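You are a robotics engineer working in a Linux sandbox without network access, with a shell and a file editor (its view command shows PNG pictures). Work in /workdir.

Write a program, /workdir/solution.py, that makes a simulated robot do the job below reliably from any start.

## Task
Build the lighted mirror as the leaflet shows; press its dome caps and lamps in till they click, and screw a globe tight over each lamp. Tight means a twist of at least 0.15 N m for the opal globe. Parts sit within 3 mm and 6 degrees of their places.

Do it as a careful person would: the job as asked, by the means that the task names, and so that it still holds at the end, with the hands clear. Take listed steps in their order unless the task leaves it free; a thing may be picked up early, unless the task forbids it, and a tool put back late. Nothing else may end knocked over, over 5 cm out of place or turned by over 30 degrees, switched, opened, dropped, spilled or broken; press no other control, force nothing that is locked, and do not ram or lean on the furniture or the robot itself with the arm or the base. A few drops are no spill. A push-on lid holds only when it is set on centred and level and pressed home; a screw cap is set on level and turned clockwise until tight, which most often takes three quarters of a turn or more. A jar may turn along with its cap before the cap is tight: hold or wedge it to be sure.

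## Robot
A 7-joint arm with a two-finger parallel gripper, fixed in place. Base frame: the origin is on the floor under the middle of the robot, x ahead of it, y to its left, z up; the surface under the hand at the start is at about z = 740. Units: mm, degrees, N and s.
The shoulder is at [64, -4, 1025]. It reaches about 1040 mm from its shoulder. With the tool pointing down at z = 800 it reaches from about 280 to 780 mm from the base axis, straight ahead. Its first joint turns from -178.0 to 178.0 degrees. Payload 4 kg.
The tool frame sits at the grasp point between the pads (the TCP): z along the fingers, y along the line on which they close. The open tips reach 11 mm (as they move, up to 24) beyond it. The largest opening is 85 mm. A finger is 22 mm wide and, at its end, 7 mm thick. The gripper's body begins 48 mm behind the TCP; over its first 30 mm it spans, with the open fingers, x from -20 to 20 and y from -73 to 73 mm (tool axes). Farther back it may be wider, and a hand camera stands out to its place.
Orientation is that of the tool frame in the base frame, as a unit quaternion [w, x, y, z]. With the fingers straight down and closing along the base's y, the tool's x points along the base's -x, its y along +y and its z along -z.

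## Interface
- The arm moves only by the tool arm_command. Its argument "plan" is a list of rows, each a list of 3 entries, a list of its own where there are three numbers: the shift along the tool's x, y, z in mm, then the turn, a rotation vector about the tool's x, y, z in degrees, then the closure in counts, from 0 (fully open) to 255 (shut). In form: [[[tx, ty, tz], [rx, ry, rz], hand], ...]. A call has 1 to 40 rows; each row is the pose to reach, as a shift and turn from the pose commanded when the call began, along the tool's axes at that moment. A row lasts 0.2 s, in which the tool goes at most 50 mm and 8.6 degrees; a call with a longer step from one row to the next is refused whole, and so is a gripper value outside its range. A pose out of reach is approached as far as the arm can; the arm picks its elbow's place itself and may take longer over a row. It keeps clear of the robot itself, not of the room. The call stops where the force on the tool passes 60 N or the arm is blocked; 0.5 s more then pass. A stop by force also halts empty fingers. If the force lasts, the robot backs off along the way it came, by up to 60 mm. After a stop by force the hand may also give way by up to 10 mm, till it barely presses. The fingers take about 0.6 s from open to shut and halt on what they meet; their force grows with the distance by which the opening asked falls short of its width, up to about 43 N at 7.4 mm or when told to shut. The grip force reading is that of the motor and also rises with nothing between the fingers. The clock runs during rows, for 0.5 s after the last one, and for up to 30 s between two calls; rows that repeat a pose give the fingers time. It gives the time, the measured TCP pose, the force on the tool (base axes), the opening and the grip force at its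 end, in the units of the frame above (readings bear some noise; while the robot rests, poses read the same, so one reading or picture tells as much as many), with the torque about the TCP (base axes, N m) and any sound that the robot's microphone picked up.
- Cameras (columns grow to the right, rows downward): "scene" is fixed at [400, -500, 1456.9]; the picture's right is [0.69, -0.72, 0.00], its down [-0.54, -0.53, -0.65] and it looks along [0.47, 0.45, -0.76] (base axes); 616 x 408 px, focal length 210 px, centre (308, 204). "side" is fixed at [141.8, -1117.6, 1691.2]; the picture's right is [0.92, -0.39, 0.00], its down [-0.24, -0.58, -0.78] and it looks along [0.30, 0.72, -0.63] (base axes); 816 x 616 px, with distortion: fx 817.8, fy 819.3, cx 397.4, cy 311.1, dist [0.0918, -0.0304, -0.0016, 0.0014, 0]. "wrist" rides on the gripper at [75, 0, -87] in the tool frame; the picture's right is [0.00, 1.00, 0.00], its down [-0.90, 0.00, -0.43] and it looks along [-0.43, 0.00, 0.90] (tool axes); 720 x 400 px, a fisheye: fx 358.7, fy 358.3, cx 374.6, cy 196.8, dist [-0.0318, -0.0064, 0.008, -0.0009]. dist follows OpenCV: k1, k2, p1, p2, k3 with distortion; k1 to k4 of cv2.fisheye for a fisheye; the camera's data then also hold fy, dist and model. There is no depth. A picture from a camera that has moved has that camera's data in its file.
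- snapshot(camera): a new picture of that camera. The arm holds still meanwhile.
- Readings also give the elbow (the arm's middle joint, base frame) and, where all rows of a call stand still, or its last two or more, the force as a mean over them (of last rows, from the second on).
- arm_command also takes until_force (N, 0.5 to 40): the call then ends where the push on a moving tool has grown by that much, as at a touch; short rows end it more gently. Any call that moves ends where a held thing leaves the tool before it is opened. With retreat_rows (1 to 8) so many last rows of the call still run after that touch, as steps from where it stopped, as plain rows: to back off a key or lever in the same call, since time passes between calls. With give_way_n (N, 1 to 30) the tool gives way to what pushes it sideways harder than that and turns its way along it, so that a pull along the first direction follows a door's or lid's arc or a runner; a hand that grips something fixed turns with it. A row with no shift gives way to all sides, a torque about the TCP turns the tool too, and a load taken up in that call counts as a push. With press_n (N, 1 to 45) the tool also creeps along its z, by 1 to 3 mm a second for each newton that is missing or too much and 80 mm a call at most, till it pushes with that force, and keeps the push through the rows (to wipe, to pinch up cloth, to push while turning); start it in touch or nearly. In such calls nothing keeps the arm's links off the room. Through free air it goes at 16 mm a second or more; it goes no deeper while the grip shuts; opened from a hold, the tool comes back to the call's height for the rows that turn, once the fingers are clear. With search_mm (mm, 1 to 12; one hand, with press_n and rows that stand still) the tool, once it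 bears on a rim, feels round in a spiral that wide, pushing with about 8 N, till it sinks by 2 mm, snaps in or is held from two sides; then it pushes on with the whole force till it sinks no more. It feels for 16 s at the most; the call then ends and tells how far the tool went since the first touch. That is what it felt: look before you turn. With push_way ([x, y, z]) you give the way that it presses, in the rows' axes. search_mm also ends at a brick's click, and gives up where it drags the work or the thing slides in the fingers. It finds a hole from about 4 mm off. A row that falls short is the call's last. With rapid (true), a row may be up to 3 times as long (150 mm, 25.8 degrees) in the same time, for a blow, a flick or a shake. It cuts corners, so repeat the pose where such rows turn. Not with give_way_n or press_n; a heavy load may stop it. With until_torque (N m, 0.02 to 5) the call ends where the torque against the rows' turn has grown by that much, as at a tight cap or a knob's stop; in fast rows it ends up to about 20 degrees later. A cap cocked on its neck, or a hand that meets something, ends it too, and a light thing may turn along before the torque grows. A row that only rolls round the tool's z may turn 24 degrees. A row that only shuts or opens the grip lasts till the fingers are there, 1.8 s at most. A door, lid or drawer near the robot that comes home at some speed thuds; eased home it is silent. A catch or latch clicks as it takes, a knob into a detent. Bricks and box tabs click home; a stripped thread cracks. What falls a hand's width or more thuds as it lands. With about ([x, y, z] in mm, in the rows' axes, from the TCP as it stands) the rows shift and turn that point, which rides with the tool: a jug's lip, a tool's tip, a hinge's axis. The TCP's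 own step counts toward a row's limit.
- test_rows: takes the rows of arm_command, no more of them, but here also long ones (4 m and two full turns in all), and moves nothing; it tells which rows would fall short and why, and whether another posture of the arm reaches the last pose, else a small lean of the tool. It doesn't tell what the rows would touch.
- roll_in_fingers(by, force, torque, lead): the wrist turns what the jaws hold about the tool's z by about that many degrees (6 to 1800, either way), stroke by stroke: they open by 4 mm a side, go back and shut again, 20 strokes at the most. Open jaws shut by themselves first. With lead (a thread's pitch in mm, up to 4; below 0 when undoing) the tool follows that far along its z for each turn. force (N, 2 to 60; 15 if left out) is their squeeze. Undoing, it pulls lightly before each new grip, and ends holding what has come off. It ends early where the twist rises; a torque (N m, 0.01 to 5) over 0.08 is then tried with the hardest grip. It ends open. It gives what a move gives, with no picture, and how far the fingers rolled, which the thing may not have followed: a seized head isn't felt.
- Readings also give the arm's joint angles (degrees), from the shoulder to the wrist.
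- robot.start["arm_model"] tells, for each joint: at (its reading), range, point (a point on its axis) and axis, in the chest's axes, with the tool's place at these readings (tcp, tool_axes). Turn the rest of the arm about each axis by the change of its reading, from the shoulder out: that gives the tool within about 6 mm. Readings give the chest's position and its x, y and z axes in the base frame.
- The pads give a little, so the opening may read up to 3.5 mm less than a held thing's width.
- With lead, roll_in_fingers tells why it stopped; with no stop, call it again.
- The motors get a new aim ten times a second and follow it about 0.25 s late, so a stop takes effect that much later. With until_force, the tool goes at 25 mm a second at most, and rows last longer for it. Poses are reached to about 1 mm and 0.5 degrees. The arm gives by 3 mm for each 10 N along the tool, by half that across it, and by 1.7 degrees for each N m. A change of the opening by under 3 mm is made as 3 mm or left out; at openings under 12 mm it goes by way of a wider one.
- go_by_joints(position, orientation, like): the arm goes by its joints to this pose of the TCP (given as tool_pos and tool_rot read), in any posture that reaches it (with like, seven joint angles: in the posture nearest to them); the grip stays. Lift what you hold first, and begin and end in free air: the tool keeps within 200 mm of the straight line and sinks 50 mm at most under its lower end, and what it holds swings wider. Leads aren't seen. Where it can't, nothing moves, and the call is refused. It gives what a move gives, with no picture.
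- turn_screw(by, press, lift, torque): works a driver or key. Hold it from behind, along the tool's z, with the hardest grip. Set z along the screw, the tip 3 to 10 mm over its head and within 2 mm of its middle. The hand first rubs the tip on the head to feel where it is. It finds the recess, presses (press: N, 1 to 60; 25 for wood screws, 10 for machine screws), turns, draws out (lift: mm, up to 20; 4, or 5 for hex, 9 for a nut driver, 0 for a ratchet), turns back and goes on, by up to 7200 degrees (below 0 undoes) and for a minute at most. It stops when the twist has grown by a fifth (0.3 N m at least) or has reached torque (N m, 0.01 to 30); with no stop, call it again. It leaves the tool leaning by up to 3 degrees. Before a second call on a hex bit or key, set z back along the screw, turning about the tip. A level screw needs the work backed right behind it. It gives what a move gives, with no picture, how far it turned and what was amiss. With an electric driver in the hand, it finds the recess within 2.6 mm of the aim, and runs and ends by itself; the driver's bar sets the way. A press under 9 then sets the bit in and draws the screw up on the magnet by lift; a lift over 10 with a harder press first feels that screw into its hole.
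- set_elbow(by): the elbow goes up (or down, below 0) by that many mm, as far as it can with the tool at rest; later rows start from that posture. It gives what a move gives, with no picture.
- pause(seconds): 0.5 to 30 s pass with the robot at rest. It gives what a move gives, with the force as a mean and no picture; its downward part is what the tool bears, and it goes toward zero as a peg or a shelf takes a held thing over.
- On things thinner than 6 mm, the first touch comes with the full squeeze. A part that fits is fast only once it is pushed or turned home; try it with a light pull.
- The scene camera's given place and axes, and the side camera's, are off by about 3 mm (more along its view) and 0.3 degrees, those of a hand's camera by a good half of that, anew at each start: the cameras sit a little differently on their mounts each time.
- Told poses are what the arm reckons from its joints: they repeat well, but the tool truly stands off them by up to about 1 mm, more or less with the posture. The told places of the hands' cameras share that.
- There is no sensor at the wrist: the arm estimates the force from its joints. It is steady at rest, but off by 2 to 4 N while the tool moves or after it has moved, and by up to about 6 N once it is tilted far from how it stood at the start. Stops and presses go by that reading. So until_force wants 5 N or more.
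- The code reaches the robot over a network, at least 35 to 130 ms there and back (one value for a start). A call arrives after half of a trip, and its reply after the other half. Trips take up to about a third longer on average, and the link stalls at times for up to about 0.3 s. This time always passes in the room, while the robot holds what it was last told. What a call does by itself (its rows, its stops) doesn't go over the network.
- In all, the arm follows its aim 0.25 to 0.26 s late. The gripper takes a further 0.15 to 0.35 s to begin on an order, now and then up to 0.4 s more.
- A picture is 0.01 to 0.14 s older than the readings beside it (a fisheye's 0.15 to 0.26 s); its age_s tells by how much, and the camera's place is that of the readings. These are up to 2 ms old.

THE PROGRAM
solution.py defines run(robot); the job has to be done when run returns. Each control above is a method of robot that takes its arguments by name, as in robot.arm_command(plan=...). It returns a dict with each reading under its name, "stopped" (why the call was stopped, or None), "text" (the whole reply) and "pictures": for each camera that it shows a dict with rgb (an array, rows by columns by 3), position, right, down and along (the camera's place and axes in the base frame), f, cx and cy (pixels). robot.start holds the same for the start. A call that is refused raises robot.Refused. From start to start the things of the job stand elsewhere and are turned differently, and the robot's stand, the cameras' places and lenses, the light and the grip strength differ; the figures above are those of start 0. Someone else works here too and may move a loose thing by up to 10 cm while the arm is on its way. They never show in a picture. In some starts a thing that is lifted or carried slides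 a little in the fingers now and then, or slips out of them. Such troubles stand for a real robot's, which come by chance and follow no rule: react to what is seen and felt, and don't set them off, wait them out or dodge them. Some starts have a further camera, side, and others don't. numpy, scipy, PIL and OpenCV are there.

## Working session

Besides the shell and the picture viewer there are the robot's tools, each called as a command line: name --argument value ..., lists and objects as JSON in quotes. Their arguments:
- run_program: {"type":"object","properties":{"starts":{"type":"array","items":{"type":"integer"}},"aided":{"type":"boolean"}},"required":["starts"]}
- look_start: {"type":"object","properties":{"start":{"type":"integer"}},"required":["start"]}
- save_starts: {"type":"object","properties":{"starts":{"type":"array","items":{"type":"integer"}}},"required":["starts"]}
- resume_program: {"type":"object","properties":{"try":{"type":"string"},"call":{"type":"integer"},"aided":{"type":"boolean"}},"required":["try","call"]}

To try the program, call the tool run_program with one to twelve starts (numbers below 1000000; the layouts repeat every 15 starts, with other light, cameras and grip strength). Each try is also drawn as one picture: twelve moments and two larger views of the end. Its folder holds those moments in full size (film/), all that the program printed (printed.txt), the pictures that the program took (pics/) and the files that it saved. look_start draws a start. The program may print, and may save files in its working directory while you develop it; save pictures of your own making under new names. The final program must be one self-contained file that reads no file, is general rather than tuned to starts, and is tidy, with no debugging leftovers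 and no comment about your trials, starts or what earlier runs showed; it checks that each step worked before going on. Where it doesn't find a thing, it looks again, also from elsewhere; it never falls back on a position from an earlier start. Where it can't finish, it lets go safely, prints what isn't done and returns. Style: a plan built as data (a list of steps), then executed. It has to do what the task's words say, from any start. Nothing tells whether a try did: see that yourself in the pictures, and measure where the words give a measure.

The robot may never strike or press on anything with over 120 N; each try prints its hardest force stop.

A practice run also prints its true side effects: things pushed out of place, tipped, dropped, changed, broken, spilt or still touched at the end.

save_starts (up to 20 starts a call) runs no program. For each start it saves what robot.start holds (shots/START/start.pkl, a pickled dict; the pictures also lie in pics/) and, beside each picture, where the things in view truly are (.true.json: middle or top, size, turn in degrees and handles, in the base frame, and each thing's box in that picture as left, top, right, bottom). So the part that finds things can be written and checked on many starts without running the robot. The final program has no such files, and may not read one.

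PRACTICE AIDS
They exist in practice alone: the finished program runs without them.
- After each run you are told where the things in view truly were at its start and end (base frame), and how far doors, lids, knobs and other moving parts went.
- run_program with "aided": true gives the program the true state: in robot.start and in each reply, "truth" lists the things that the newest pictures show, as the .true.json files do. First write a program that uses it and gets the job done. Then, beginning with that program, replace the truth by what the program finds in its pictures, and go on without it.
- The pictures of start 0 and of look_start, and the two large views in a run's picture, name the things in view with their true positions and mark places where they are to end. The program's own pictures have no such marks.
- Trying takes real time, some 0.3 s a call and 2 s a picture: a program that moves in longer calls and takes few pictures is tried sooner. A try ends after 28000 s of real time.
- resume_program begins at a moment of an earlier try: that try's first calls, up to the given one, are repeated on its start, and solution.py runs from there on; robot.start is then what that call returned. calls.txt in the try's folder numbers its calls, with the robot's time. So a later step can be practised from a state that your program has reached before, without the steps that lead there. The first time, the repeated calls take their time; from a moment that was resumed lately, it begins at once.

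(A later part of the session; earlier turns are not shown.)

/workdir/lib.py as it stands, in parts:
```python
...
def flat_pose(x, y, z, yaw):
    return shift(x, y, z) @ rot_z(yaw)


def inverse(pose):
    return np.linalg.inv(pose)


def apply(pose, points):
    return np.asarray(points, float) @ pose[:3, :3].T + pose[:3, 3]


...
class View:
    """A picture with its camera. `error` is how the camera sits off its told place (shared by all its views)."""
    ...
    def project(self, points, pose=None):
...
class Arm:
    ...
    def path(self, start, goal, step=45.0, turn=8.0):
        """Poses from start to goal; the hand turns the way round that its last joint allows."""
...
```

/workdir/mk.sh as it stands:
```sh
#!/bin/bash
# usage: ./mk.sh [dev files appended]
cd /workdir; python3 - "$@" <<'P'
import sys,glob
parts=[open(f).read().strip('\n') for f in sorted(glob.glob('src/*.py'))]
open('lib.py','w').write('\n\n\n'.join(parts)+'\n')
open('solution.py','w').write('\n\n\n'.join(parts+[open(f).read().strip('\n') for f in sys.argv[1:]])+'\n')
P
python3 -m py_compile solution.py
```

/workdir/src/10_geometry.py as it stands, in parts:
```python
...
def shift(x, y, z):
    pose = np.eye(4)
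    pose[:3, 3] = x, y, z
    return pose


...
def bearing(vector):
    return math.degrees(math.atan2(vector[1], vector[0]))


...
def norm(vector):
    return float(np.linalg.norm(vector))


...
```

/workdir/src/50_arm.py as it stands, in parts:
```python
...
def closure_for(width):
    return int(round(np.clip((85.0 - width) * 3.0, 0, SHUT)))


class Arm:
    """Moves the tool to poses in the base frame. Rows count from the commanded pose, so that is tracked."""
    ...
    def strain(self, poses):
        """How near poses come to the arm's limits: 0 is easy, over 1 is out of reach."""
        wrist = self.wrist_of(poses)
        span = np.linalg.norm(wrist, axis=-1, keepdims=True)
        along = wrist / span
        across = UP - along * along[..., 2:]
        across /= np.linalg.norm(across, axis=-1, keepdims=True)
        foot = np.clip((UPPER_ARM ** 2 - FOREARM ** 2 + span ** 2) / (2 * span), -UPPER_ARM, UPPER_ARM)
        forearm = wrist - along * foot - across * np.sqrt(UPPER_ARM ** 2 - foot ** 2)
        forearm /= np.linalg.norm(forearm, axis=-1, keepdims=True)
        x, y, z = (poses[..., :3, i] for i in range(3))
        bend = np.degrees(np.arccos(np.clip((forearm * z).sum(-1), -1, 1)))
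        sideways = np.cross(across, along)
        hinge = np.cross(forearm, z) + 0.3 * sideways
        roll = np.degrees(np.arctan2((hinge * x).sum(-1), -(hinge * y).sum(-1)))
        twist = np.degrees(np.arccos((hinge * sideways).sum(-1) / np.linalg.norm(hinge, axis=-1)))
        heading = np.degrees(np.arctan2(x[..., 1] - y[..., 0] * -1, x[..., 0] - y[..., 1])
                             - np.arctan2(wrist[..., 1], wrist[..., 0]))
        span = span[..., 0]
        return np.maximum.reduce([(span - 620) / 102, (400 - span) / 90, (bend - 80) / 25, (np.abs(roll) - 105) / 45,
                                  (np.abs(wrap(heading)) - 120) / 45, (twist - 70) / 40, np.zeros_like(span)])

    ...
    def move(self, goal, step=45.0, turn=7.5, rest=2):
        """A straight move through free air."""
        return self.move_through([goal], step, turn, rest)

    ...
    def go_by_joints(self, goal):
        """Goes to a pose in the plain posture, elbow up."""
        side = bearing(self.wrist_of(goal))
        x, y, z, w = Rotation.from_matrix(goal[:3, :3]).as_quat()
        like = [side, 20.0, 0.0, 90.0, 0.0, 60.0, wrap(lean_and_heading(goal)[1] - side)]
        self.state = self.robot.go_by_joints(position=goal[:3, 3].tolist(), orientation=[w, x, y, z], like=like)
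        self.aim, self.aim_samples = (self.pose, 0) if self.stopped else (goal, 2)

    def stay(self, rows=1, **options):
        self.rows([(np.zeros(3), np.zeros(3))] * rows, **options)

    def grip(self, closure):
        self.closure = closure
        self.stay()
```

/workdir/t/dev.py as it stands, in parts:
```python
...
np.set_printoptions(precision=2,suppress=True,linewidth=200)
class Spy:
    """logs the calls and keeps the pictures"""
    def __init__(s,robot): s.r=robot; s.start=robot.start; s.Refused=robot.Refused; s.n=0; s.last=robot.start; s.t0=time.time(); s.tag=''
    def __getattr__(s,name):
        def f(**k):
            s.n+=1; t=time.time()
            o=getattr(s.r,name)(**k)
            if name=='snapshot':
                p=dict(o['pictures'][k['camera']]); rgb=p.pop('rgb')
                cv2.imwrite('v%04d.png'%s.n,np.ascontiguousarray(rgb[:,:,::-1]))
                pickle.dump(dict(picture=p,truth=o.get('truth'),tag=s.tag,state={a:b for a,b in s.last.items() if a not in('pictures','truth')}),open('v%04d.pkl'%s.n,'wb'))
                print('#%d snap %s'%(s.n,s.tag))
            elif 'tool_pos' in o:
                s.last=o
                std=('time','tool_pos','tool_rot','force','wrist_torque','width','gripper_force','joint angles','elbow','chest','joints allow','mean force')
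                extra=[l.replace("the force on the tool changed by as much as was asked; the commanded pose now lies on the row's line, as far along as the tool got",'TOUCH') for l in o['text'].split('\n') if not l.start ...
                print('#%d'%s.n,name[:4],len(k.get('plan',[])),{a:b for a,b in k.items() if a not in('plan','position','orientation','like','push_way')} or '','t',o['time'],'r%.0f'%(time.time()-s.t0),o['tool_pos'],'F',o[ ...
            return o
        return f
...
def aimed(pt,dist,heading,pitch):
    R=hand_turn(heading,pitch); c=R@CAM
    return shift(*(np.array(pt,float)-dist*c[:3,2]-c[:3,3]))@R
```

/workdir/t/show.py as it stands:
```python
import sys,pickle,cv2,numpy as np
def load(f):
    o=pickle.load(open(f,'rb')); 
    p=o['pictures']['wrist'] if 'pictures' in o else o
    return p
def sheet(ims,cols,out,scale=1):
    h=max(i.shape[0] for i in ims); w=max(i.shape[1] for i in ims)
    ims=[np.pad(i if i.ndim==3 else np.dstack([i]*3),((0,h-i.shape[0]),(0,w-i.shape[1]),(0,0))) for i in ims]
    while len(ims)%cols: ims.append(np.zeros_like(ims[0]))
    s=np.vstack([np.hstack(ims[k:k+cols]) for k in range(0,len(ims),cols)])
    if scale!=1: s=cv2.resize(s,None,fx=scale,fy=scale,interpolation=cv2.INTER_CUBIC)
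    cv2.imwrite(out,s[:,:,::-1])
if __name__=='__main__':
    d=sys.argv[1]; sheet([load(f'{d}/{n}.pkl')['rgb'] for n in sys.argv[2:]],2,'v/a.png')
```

```bash
cd /workdir && python3 - <<'P'
import pickle,glob,json,numpy as np
from lib import *
np.set_printoptions(precision=0,suppress=True,linewidth=200)
R={}
for s in range(15):
    o=pickle.load(open(f'shots/{s}/start.pkl','rb'))
    T={}
    for f in glob.glob(f'shots/{s}/**/*.true.json',recursive=True):
        j=json.load(open(f))
        for t in (j if isinstance(j,list) else j.get('things',j)):
            T[(t['name'],tuple(t['centre']))]=t
    fr=[t for t in T.values() if 'frame' in t['name']][0]
    F=inverse(flat_pose(*fr['centre'][:2],0,fr['yaw']+90))
    pn=[t for t in T.values() if 'pane' in t['name']][0]
    print(s,fr['centre'],fr['yaw'],fr['foot_top_z'],'pane',apply(F,pn['centre']),pn['yaw']-fr['yaw'],'base',apply(F,[60,0,0]),o['tool_pos'],len(T),list(o['pictures']), o['chest position'])
    for t in T.values():
        R.setdefault(t['name'],[]).append([*apply(F,t['centre']),np.hypot(t['centre'][0]-60,t['centre'][1])])
for k,v in R.items(): print(k,len(v),np.min(v,0),np.max(v,0))
P
```

```text
0 [619.0, -105.0, 757.0] -90.0 [740.0, 774.0] pane [ -24. -265.  767.] 0.0 base [-559.  105.    0.] [301.9, 318.5, 1083.1] 16 ['scene', 'wrist', 'side'] [-0.2, 0.0, 1024.8]
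1 [596.0, -106.0, 757.0] -90.0 [740.0, 774.0] pane [  -1. -264.  767.] 0.0 base [-536.  106.    0.] [459.3, -52.7, 1020.4] 16 ['scene', 'wrist', 'side'] [0.1, -0.0, 1024.7]
2 [600.0, -5.0, 757.0] -90.0 [740.0, 774.0] pane [  -5. -265.  767.] 0.0 base [-540.    5.    0.] [473.0, -111.2, 1027.3] 16 ['scene', 'wrist', 'side'] [0.0, -0.1, 1024.7]
3 [649.0, -152.0, 757.0] -85.0 [740.0, 774.0] pane [ -10. -269.  767.] -7.0 base [-574.  203.    0.] [459.4, -13.5, 1040.6] 16 ['scene', 'wrist', 'side'] [0.1, 0.0, 1024.8]
4 [622.0, -196.0, 757.0] -91.0 [740.0, 774.0] pane [ -22. -274.  767.] 1.0 base [-565.  186.    0.] [478.8, -257.2, 1002.5] 16 ['scene', 'wrist', 'side'] [-0.1, -0.1, 1024.9]
5 [433.0, -444.0, 757.0] -134.0 [740.0, 774.0] pane [ -29. -262.  767.] -1.0 base [-577.   60.    0.] [241.3, -386.6, 1054.5] 16 ['scene', 'wrist', 'side'] [0.1, -0.0, 1024.9]
6 [595.0, -60.0, 757.0] -92.0 [740.0, 774.0] pane [   9. -260.  767.] 2.0 base [-537.   41.    0.] [351.0, -296.9, 1084.5] 16 ['scene', 'wrist', 'side'] [-0.0, 0.1, 1024.8]
7 [569.0, -104.0, 757.0] -90.0 [740.0, 774.0] pane [  40. -268.  767.] 1.0 base [-509.  104.    0.] [515.7, 171.8, 1000.9] 16 ['scene', 'wrist', 'side'] [-0.1, -0.1, 1024.8]
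8 [600.0, 45.0, 757.0] -90.0 [740.0, 774.0] pane [  -4. -269.  767.] 0.0 base [-540.  -45.    0.] [265.2, 347.1, 1071.6] 16 ['scene', 'wrist', 'side'] [-0.0, -0.0, 1024.6]
9 [600.0, 45.0, 757.0] -90.0 [740.0, 774.0] pane [   7. -295.  767.] 0.0 base [-540.  -45.    0.] [244.9, 342.1, 1067.0] 16 ['scene', 'wrist', 'side'] [-0.0, 0.0, 1024.9]
10 [600.0, -5.0, 757.0] -90.0 [740.0, 774.0] pane [  -5. -265.  767.] 0.0 base [-540.    5.    0.] [427.8, 168.1, 1049.2] 16 ['scene', 'wrist', 'side'] [0.1, 0.0, 1024.9]
11 [569.0, 41.0, 757.0] -88.0 [740.0, 774.0] pane [  17. -262.  767.] -2.0 base [-510.  -23.    0.] [501.6, -209.3, 1000.2] 16 ['scene', 'wrist', 'side'] [0.1, -0.1, 1024.8]
12 [600.0, 45.0, 757.0] -90.0 [740.0, 774.0] pane [  -5. -265.  767.] 0.0 base [-540.  -45.    0.] [316.9, 339.5, 1074.6] 16 ['scene', 'wrist', 'side'] [-0.2, -0.0, 1024.7]
13 [564.0, -111.0, 757.0] -91.0 [740.0, 774.0] pane [  42. -268.  767.] 1.0 base [-506.  102.    0.] [424.7, 175.3, 1062.0] 16 ['scene', 'wrist', 'side'] [0.0, 0.0, 1024.7]
14 [597.0, -103.0, 757.0] -93.0 [740.0, 774.0] pane [  12. -267.  767.] 3.0 base [-542.   75.    0.] [476.2, 262.1, 1011.5] 16 ['scene', 'wrist', 'side'] [0.3, 0.1, 1024.8]
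mirror frame 15 [  0.  -0. 757. 511.] [  0.   0. 757. 608.]
mirror pane 15 [ -29. -295.  767.  578.] [  42. -260.  767.  735.]
dome cap 60 [-273. -493.  747.  358.] [ 271. -123.  755.  941.]
capsule lamp 90 [-171.   26.  747.  392.] [267. 479. 755. 809.]
opal globe 60 [-268.  131.  761.  315.] [285. 535. 771. 857.]
```

View /workdir/start0/pics/000_side.png

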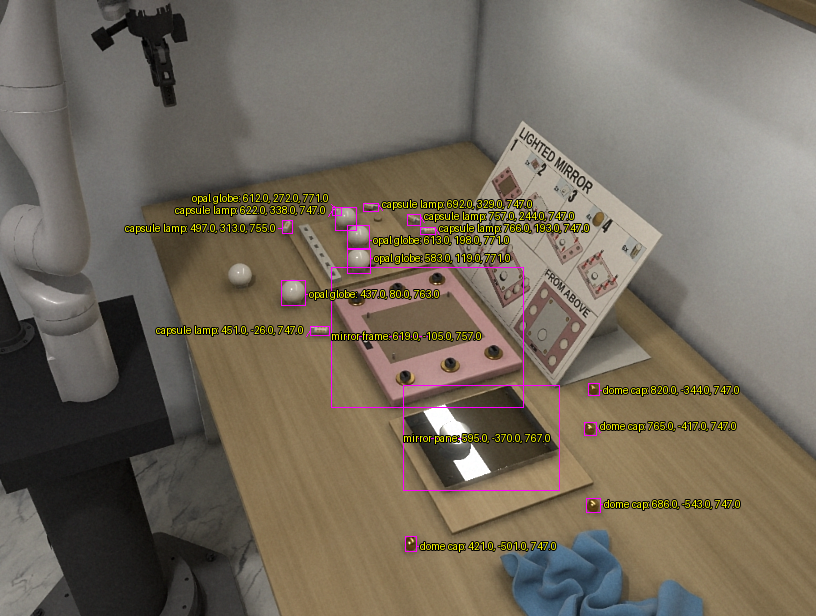

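```bash
cd /workdir && python3 - <<'P'
import re
s=open('src/50_arm.py').read()
s=s.replace("""np.degrees(np.arccos((hinge * sideways).sum(-1) / np.linalg.norm(hinge, axis=-1)))""","""np.degrees(np.arccos(np.clip((hinge * sideways).sum(-1) / np.linalg.norm(hinge, axis=-1), -1, 1)))""")
s=s.replace("x[..., 1] - y[..., 0] * -1","x[..., 1] + y[..., 0]")
open('src/50_arm.py','w').write(s)
s=open('t/dev.py').read()
s=s.replace("class Spy:","LOG=open('log.txt','w',buffering=1)\ndef log(*a): print(*a,file=LOG)\nclass Spy:").replace("print('#","log('#")
open('t/dev.py','w').write(s)
P
cat > t/c2.py <<'P'
def run(robot):
    robot=Spy(robot); a=Arm(robot)
    fr=[t for t in robot.start['truth'] if 'frame' in t['name']][0]
    F=flat_pose(fr['centre'][0],fr['centre'][1],740,fr['yaw']+90); h=fr['yaw']+90
    parts={}
    def look(tag):
        robot.tag=tag; o=robot.snapshot(camera='wrist')
        for t in o['truth']:
            if t['name'] in('dome cap','capsule lamp','opal globe') and not any(norm(np.subtract(t['centre'],k))<4 for k in parts): parts[tuple(t['centre'])]=t
    def pose(p,dist,pitch,dh=0,side=0):
        az=bearing(p-a.shoulder)
        while True:
            g=aimed(p,dist,az+dh,pitch)@shift(0,side,0)
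            if a.strain(g)<0.8 or pitch>60: return g
            pitch+=5
    a.go_by_joints(pose(np.array([560,0,740.]),420,25)); a.stay(1); look('first')
    for x,pitch,ys in((-230,10,(340,0,-340)),(-20,25,(-340,0,340)),(170,40,(340,0,-340))):
        for y in ys:
            a.move(pose(apply(F,[x,y,0]),400,pitch)); look('survey')
    pn=[t for t in robot.start['truth'] if 'pane' in t['name']][0]
    for dh in(0,70): a.move(pose(np.array(pn['centre']),230,25,dh)); look('pane')
    for y,dh in ((115,0),(-115,0)):
        a.move(pose(apply(F,[0,y,30]),190,5,dh)); look('frame')
    a.move(aimed(apply(F,[-220,0,0]),190,h,0)); look('pads')
    for w in(45,16):
        a.grip(closure_for(w)); a.stay(1); look('pads')
    a.grip(0)
    for c,t in sorted(parts.items(),key=lambda k:bearing(np.subtract(k[0],a.shoulder))):
        c=np.array(c,float); d=200
        q=apply(inverse(F),c)
        for side in(-50,50):
            g=pose(c,d,20,0,side)
            if q[0]>120 and abs(q[1])<300: g=pose(c,230,45,0,side)
            if q[1]>450: g=pose(c,d,20,0,side+60)
            a.move(g); look('part %s %d %d %d'%(t['name'].split()[1],*c))
            if a.stopped: print('stopped',a.stopped)
    print(len(parts),[(t['name'][-4:],t['tilt']) for t in parts.values() if t['tilt'] not in(0,90)])
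P
./mk.sh t/dev.py t/c2.py
```

```text
(no output)
```

run_program --starts '[5,7,14]' --aided true

```text
start 5: the program ran to its end; ended at 105 s after 94 calls; force stops 0; side effects: none; picture: runs/008_start5/film.png
truly, at the start (base frame, mm): mirror frame middle [433.0, -444.0, 757.0], turned -134.0 degrees; mirror pane middle [230.0, -612.0, 767.0], turned -135.0 degrees; dome cap middle [120.0, -495.0, 747.0], turned 119.0 degrees; dome cap middle [346.0, -757.0, 747.0], turned 107.0 degrees; dome cap middle [67.0, -675.0, 747.0], turned 2.0 degrees; dome cap middle [-19.0, -594.0, 747.0], turned 109.0 degrees; capsule lamp middle [490.0, -179.0, 751.0], turned 109.0 degrees; capsule lamp middle [780.0, -312.0, 747.0], turned 153.0 degrees; capsule lamp middle [655.0, -330.0, 755.0], turned -20.0 degrees; capsule lamp middle [523.0, -138.0, 747.0], turned 64.0 degrees; capsule lamp middle [484.0, -274.0, 747.0], turned -136.0 degrees; capsule lamp middle [594.0, -53.0, 747.0], turned 92.0 degrees; opal globe middle [685.0, -170.0, 771.0], turned -135.0 degrees; opal globe middle [633.0, -223.0, 771.0], turned -135.0 degrees; opal globe middle [596.0, -299.0, 771.0], turned -64.0 degrees; opal globe middle [866.0, -118.0, 761.0], turned -73.0 degrees
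truly, at the end (base frame, mm): mirror frame middle [433.0, -444.0, 757.0], turned -134.0 degrees; mirror pane middle [230.0, -612.0, 767.0], turned -135.0 degrees; dome cap middle [120.0, -495.0, 747.0], turned 119.0 degrees; dome cap middle [346.0, -757.0, 747.0], turned 107.0 degrees; dome cap middle [67.0, -675.0, 747.0], turned 2.0 degrees; dome cap middle [-19.0, -594.0, 747.0], turned 109.0 degrees; capsule lamp middle [490.0, -179.0, 751.0], turned 109.0 degrees; capsule lamp middle [780.0, -312.0, 747.0], turned 153.0 degrees; capsule lamp middle [655.0, -330.0, 755.0], turned -20.0 degrees; capsule lamp middle [523.0, -138.0, 747.0], turned 64.0 degrees; capsule lamp middle [484.0, -274.0, 747.0], turned -136.0 degrees; capsule lamp middle [594.0, -53.0, 747.0], turned 92.0 degrees; opal globe middle [685.0, -170.0, 771.0], turned -135.0 degrees; opal globe middle [633.0, -223.0, 771.0], turned -135.0 degrees; opal globe middle [596.0, -299.0, 771.0], turned -64.0 degrees; opal globe middle [866.0, -118.0, 761.0], turned -73.0 degrees
14 [('lamp', 72), ('lobe', 67)]

start 7: the program ran to its end; ended at 108 s after 94 calls; force stops 0; side effects: none; picture: runs/008_start7/film.png
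truly, at the start (base frame, mm): mirror frame middle [569.0, -104.0, 757.0], turned -90.0 degrees; mirror pane middle [609.0, -372.0, 767.0], turned -89.0 degrees; dome cap middle [467.0, -372.0, 747.0], turned 13.0 degrees; dome cap middle [612.0, -475.0, 755.0], turned 128.0 degrees; dome cap middle [443.0, -564.0, 747.0], turned -26.0 degrees; dome cap middle [738.0, -450.0, 747.0], turned 159.0 degrees; capsule lamp middle [691.0, 220.0, 755.0], turned 180.0 degrees; capsule lamp middle [443.0, 183.0, 747.0], turned -129.0 degrees; capsule lamp middle [755.0, 233.0, 747.0], turned -97.0 degrees; capsule lamp middle [501.0, 341.0, 747.0], turned 46.0 degrees; capsule lamp middle [756.0, 164.0, 747.0], turned 151.0 degrees; capsule lamp middle [653.0, 209.0, 755.0], turned 22.0 degrees; opal globe middle [605.0, 264.0, 771.0], turned -90.0 degrees; opal globe middle [605.0, 190.0, 771.0], turned -90.0 degrees; opal globe middle [347.0, 156.0, 763.0], turned 77.0 degrees; opal globe middle [699.0, 296.0, 771.0], turned -173.0 degrees
truly, at the end (base frame, mm): mirror frame middle [569.0, -104.0, 757.0], turned -90.0 degrees; mirror pane middle [609.0, -372.0, 767.0], turned -89.0 degrees; dome cap middle [467.0, -372.0, 747.0], turned 13.0 degrees; dome cap middle [612.0, -475.0, 755.0], turned 128.0 degrees; dome cap middle [443.0, -564.0, 747.0], turned -26.0 degrees; dome cap middle [738.0, -450.0, 747.0], turned 159.0 degrees; capsule lamp middle [691.0, 220.0, 755.0], turned 180.0 degrees; capsule lamp middle [443.0, 183.0, 747.0], turned -129.0 degrees; capsule lamp middle [755.0, 233.0, 747.0], turned -97.0 degrees; capsule lamp middle [501.0, 341.0, 747.0], turned 46.0 degrees; capsule lamp middle [756.0, 164.0, 747.0], turned 151.0 degrees; capsule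 lamp middle [653.0, 209.0, 755.0], turned 22.0 degrees; opal globe middle [605.0, 264.0, 771.0], turned -90.0 degrees; opal globe middle [605.0, 190.0, 771.0], turned -90.0 degrees; opal globe middle [347.0, 156.0, 763.0], turned 77.0 degrees; opal globe middle [699.0, 296.0, 771.0], turned -173.0 degrees
14 [(' cap', 180)]

start 14: the program ran to its end; ended at 105 s after 94 calls; force stops 0; side effects: none; picture: runs/008_start14/film.png
truly, at the start (base frame, mm): mirror frame middle [597.0, -103.0, 757.0], turned -93.0 degrees; mirror pane middle [595.0, -370.0, 767.0], turned -90.0 degrees; dome cap middle [403.0, -548.0, 747.0], turned -164.0 degrees; dome cap middle [307.0, -416.0, 747.0], turned -89.0 degrees; dome cap middle [533.0, -507.0, 755.0], turned 15.0 degrees; dome cap middle [851.0, -434.0, 747.0], turned -13.0 degrees; capsule lamp middle [492.0, 323.0, 747.0], turned 100.0 degrees; capsule lamp middle [609.0, 367.0, 747.0], turned 47.0 degrees; capsule lamp middle [611.0, 318.0, 747.0], turned -163.0 degrees; capsule lamp middle [454.0, 335.0, 747.0], turned -166.0 degrees; capsule lamp middle [553.0, 345.0, 747.0], turned 119.0 degrees; capsule lamp middle [662.0, 244.0, 755.0], turned 33.0 degrees; opal globe middle [605.0, 264.0, 771.0], turned -90.0 degrees; opal globe middle [605.0, 190.0, 771.0], turned -90.0 degrees; opal globe middle [838.0, 99.0, 761.0], turned 27.0 degrees; opal globe middle [849.0, 165.0, 763.0], turned -30.0 degrees
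truly, at the end (base frame, mm): mirror frame middle [597.0, -103.0, 757.0], turned -93.0 degrees; mirror pane middle [595.0, -370.0, 767.0], turned -90.0 degrees; dome cap middle [403.0, -548.0, 747.0], turned -164.0 degrees; dome cap middle [307.0, -416.0, 747.0], turned -89.0 degrees; dome cap middle [533.0, -507.0, 755.0], turned 15.0 degrees; dome cap middle [851.0, -434.0, 747.0], turned -13.0 degrees; capsule lamp middle [492.0, 323.0, 747.0], turned 100.0 degrees; capsule lamp middle [609.0, 367.0, 747.0], turned 47.0 degrees; capsule lamp middle [611.0, 318.0, 747.0], turned -163.0 degrees; capsule lamp middle [454.0, 335.0, 747.0], turned -166.0 degrees; capsule lamp middle [553.0, 345.0, 747.0], turned 119.0 degrees; capsule lamp middle [662.0, 244.0, 755.0], turned 33.0 degrees; opal globe middle [605.0, 264.0, 771.0], turned -90.0 degrees; opal globe middle [605.0, 190.0, 771.0], turned -90.0 degrees; opal globe middle [842.0, 125.0, 761.0], turned 63.0 degrees; opal globe middle [850.0, 167.0, 763.0], turned -29.0 degrees
15 [('lobe', 67), ('lobe', 67)]
```

```bash
cd /workdir && cat > t/data.py <<'P'
import sys,glob,pickle,cv2,numpy as np
sys.path.insert(0,'/workdir'); sys.path.insert(0,'/workdir/t')
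from lib import *
from show import sheet
np.set_printoptions(precision=2,suppress=True,linewidth=200)
def tool_of(st):
    w,x,y,z=st['tool_rot']; p=shift(*st['tool_pos']); p[:3,:3]=Rotation.from_quat([x,y,z,w]).as_matrix(); return p
def view(f,err=None):
    o=pickle.load(open(f,'rb')); p=dict(o['picture']); p['rgb']=cv2.imread(f[:-3]+'png')[:,:,::-1]
    v=View(p,tool_of(o['state']),o['state']['width'],err); v.tag=o['tag']; v.truth=o['truth']; v.name=f; v.state=o['state']; return v
def views(d,tag=None):
    err=np.zeros(6); out=[]
    for f in sorted(glob.glob(d+'/v*.pkl')):
        if tag is None or pickle.load(open(f,'rb'))['tag'].startswith(tag): out.append(view(f,err))
    return out
def crop(v,pt,r=40,s=4,img=None):
    c=np.round(v.project(pt)).astype(int); im=np.pad(v.rgb if img is None else img,((200,200),(200,200),(0,0)))
    c=np.clip(c,-100,[800,500])
    return cv2.resize(im[c[1]+200-r:c[1]+200+r,c[0]+200-r:c[0]+200+r],None,fx=s,fy=s,interpolation=cv2.INTER_CUBIC)
P
python3 - <<'P'
from t.data import *
ims=[]
for s in (5,7,14):
    for v in views(f'runs/008_start{s}','part'):
        w=v.tag.split()
        if w[1]=='globe': ims.append(crop(v,np.array(w[2:],float),70,2))
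sheet(ims,6,'v/a.png')
ims=[]
for s in (5,7,14):
    for v in views(f'runs/008_start{s}','part'):
        w=v.tag.split()
        if w[1]=='lamp': ims.append(crop(v,np.array(w[2:],float),40,4))
sheet(ims[:24],6,'v/b.png')
P
```

```text
(no output)
```

View /workdir/v/a.png

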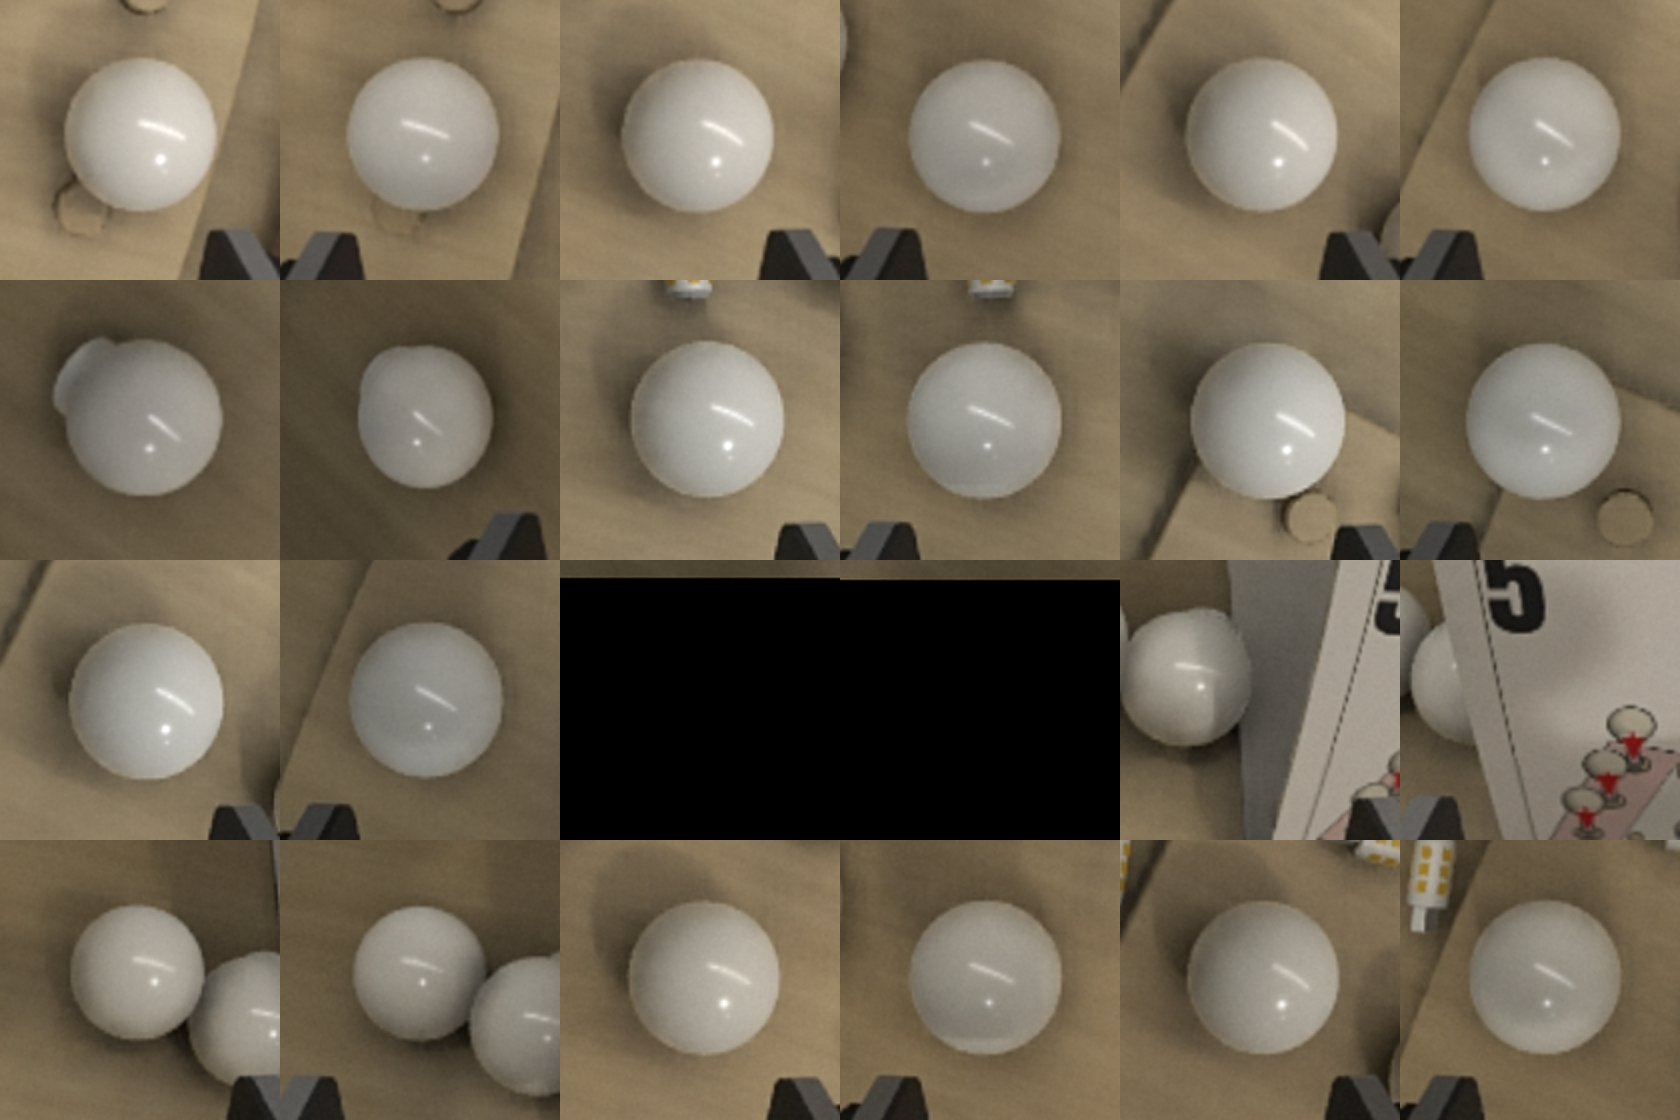

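View /workdir/v/b.png

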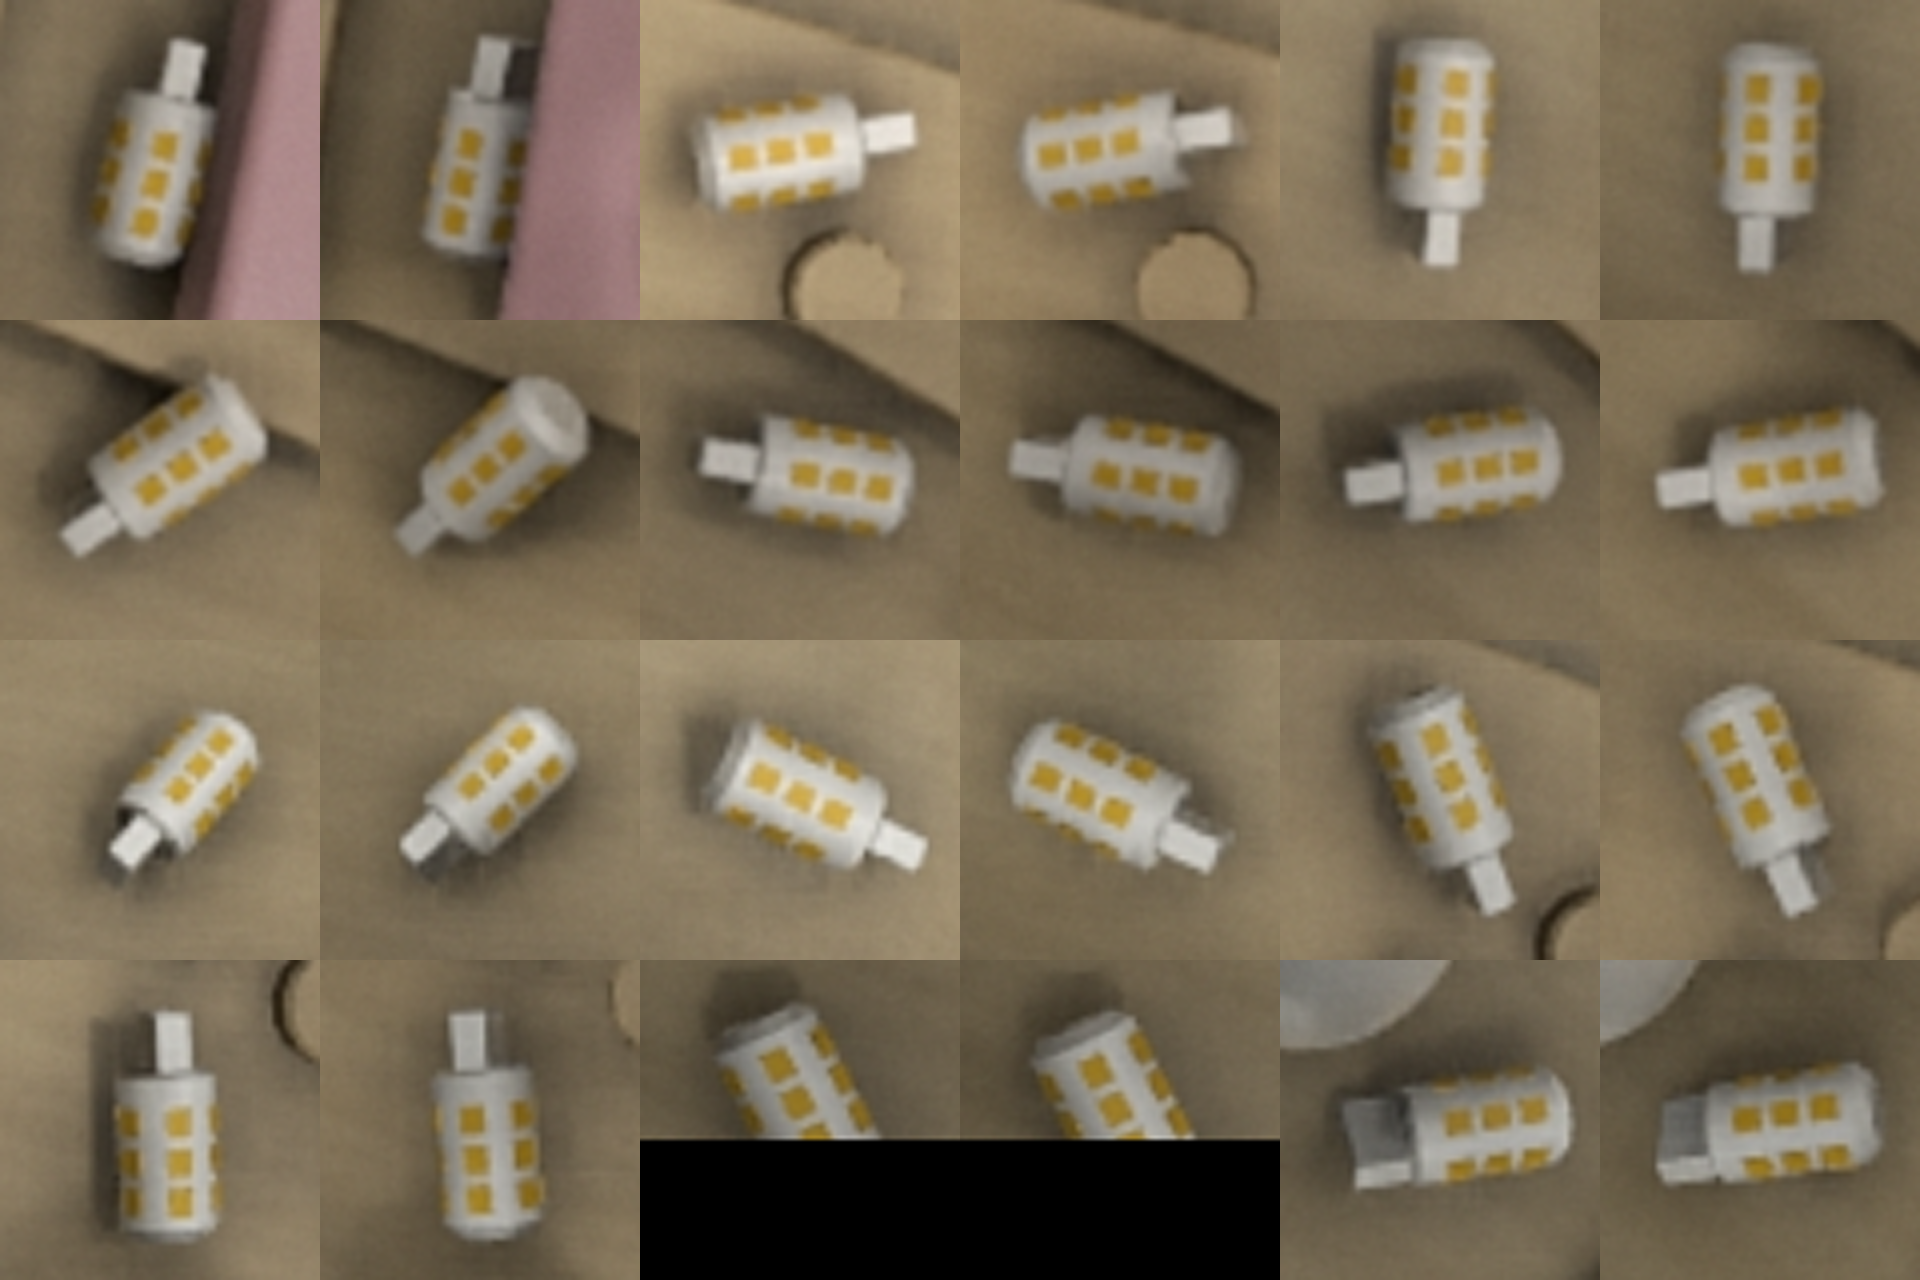

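```bash
cd /workdir && grep -v snap runs/008_start7/log.txt | grep -i -E "reach|stop|short" | cut -c1-260; python3 - <<'P'
from t.data import *
def feat(v):
    f=np.log(v.rgb.astype(np.float32)+4); u=f[...,0]-f[...,1]; b=f[...,2]-f[...,1]
    return u,b,f[...,1]
ims=[];caps=[]
for s in (5,7,14):
    for v in views(f'runs/008_start{s}','part'):
        w=v.tag.split(); u,b,l=feat(v); u0,b0=np.median(u[100:240,200:550]),np.median(b[100:240,200:550])
        if w[1]=='lamp':
            ims.append(crop(v,np.array(w[2:],float),40,3,np.dstack([np.clip(128+(b-b0)*220,0,255).astype(np.uint8)]*3)))
        if w[1]=='cap':
            caps.append(crop(v,np.array(w[2:],float),30,4))
            caps.append(crop(v,np.array(w[2:],float),30,4,np.dstack([np.clip(200+(b-b0)*200,0,255).astype(np.uint8)]*3)))
    print(s,u0,b0)
sheet(ims[:8]+ims[20:28]+caps[:8]+caps[16:32],8,'v/a.png')
P
```

```text
#79 arm_ 11  t 92.1 r114 [480.9, 211.0, 820.7] F [1.9, 1.5, 0.0] Tz -0.01 w 85.1 j [16, 43, -16, 145, -11, -56, 13] out of reach, approached as far as the arm can: row 6 (row 6: joint 4 at its end (1 is at the shoulder); short by 15.0 mm and 2.0 degrees)
#81 arm_ 6  t 93.5 r116 [481.3, 210.2, 820.8] F [0.7, 0.7, -1.1] Tz -0.03 w 85.1 j [5, 47, -30, 145, -18, -60, 24] out of reach, approached as far as the arm can: row 1 (row 1: joint 4 at its end (1 is at the shoulder); short by 34.0 mm and 4.0 degrees)
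#87 arm_ 11  t 101.9 r125 [448.0, 187.5, 840.4] F [2.5, 1.8, -0.6] Tz -0.09 w 85.1 j [-12, 42, -50, 145, -36, -46, 46] out of reach, approached as far as the arm can: row 5 (row 5: joint 4 at its end (1 is at the shoulder); short by 38.0 mm and 5.0 degrees)
#89 arm_ 7  t 103.6 r127 [446.9, 187.1, 840.2] F [1.4, 1.5, -1.5] Tz -0.12 w 85.1 j [-19, 52, -66, 145, -46, -56, 60] out of reach, approached as far as the arm can: row 1 (row 1: joint 4 at its end (1 is at the shoulder); short by 37.0 mm and 5.0 degrees)
5 0.12847853 -0.2542343
7 0.108409405 -0.23795843
14 0.14035702 -0.28768206
```

View /workdir/v/a.png

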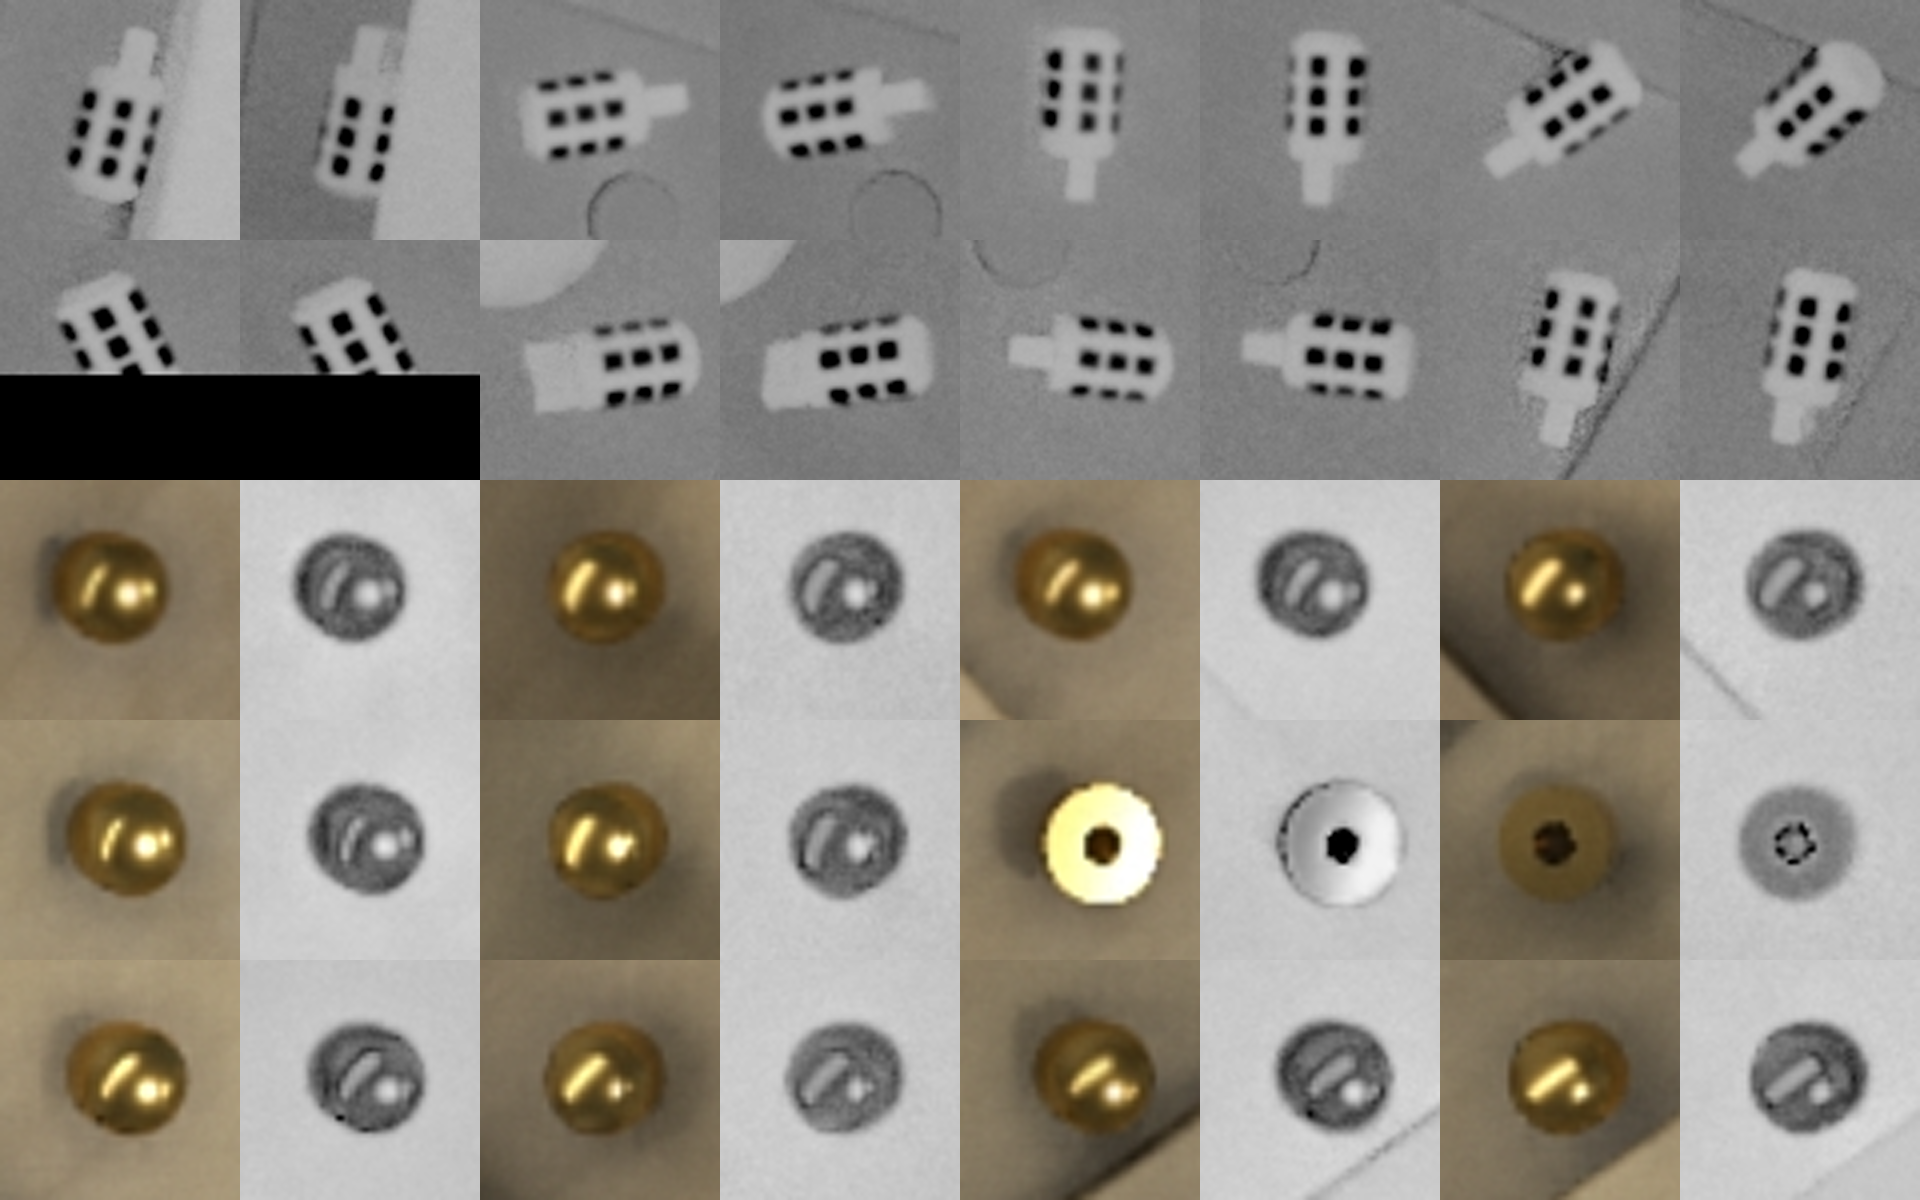

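```bash
cd /workdir && python3 - <<'P'
from t.data import *
def feat(rgb):
    f=np.log(cv2.GaussianBlur(rgb,(0,0),1.5).astype(np.float32)+4); return np.dstack([f[...,0]-f[...,1],f[...,2]-f[...,1],f[...,1]])
def at(v,f,p):
    c=np.round(v.project(p)).astype(int)
    return f[c[1],c[0]] if 0<=c[0]<720 and 0<=c[1]<400 else np.full(3,np.nan)
for d in ('008_start5','008_start7','008_start14','007_start1','007_start4'):
    vs=views('runs/'+d); out=[]
    for v in vs:
        f=feat(v.rgb); m=(f[...,1]<-.15)&(f[...,1]>-.45)&(f[...,0]>.05)&(f[...,0]<.22)&(f[...,2]>3.8)
        out.append(np.median(f[m],0))
    out=np.array(out); print(d,np.median(out,0),out.std(0),out.min(0),out.max(0))
    v=vs[0] if d[2]=='7' else vs[5]; f=feat(v.rgb); w=np.median(out,0)
    fr=[t for t in v.truth if 'frame' in t['name']][0]; F=flat_pose(fr['centre'][0],fr['centre'][1],740,fr['yaw']+90)
    print('   pink',at(v,f,apply(F,[40,100,22]))-w,'panel',at(v,f,apply(F,[0,0,22]))-w,'globe',np.nanmedian([at(v,f,np.add(t['centre'],[8,8,0])) for t in v.truth if 'globe' in t['name']],0)-w)
for s in range(15):
    o=pickle.load(open(f'shots/{s}/start.pkl','rb')); f=feat(o['pictures']['wrist']['rgb']); m=(f[...,1]<-.15)&(f[...,1]>-.45)&(f[...,0]>.05)&(f[...,0]<.22)&(f[...,2]>3.8)
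    print(s,np.median(f[m],0),m.mean().round(2),o['pictures']['wrist']['f'],o['pictures']['wrist']['cx'],o['pictures']['wrist']['rgb'].shape[:2],end=' | ')
vs=views('runs/008_start5')
sheet([v.rgb for v in vs if v.tag in('frame','pads')]+[vs[10].rgb],2,'v/a.png',1.3)
P
```

```text
008_start5 [ 0.13 -0.26  4.74] [0.   0.01 0.08] [ 0.12 -0.28  4.54] [ 0.14 -0.23  4.91]
   pink [0.07 0.26 0.34] panel [ 0.02  0.07 -0.04] globe [-0.1   0.21  0.46]
008_start7 [ 0.11 -0.25  4.72] [0.   0.01 0.12] [ 0.11 -0.26  4.48] [ 0.12 -0.22  4.94]
   pink [0.07 0.26 0.32] panel [ 0.02  0.06 -0.03] globe [-0.1   0.21  0.49]
008_start14 [ 0.14 -0.29  4.63] [0.   0.01 0.13] [ 0.14 -0.3   4.45] [ 0.15 -0.26  4.91]
   pink [0.07 0.27 0.34] panel [ 0.01  0.05 -0.01] globe [-0.1   0.22  0.49]
007_start1 [ 0.12 -0.29  4.63] [0.   0.01 0.08] [ 0.11 -0.3   4.5 ] [ 0.13 -0.25  4.79]
   pink [0.08 0.27 0.27] panel [ 0.01  0.06 -0.1 ] globe [-0.11  0.21  0.46]
007_start4 [ 0.07 -0.27  4.61] [0.   0.02 0.06] [ 0.06 -0.28  4.52] [ 0.08 -0.22  4.74]
   pink [0.06 0.27 0.43] panel [0.01 0.07 0.05] globe [-0.11  0.22  0.52]
0 [ 0.14 -0.3   4.73] 0.48 358.7 374.6 (400, 720) | 1 [ 0.12 -0.29  4.7 ] 0.6 358.7 374.6 (400, 720) | 2 [ 0.12 -0.25  4.79] 0.58 358.7 374.6 (400, 720) | 3 [ 0.15 -0.29  4.33] 0.61 358.7 374.6 (400, 720) | 4 [ 0.07 -0.27  4.77] 0.56 358.7 374.6 (400, 720) | 5 [ 0.13 -0.28  4.73] 0.5 358.7 374.6 (400, 720) | 6 [ 0.12 -0.26  4.84] 0.57 358.7 374.6 (400, 720) | 7 [ 0.12 -0.26  4.69] 0.57 358.7 374.6 (400, 720) | 8 [ 0.14 -0.27  4.61] 0.48 358.7 374.6 (400, 720) | 9 [ 0.12 -0.3   4.57] 0.44 358.7 374.6 (400, 720) | 10 [ 0.12 -0.28  4.56] 0.61 358.7 374.6 (400, 720) | 11 [ 0.1  -0.33  4.3 ] 0.0 358.7 374.6 (400, 720) | 12 [ 0.14 -0.33  4.61] 0.54 358.7 374.6 (400, 720) | 13 [ 0.17 -0.32  4.55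] 0.6 358.7 374.6 (400, 720) | 14 [ 0.14 -0.29  4.62] 0.59 358.7 374.6 (400, 720) | 
```

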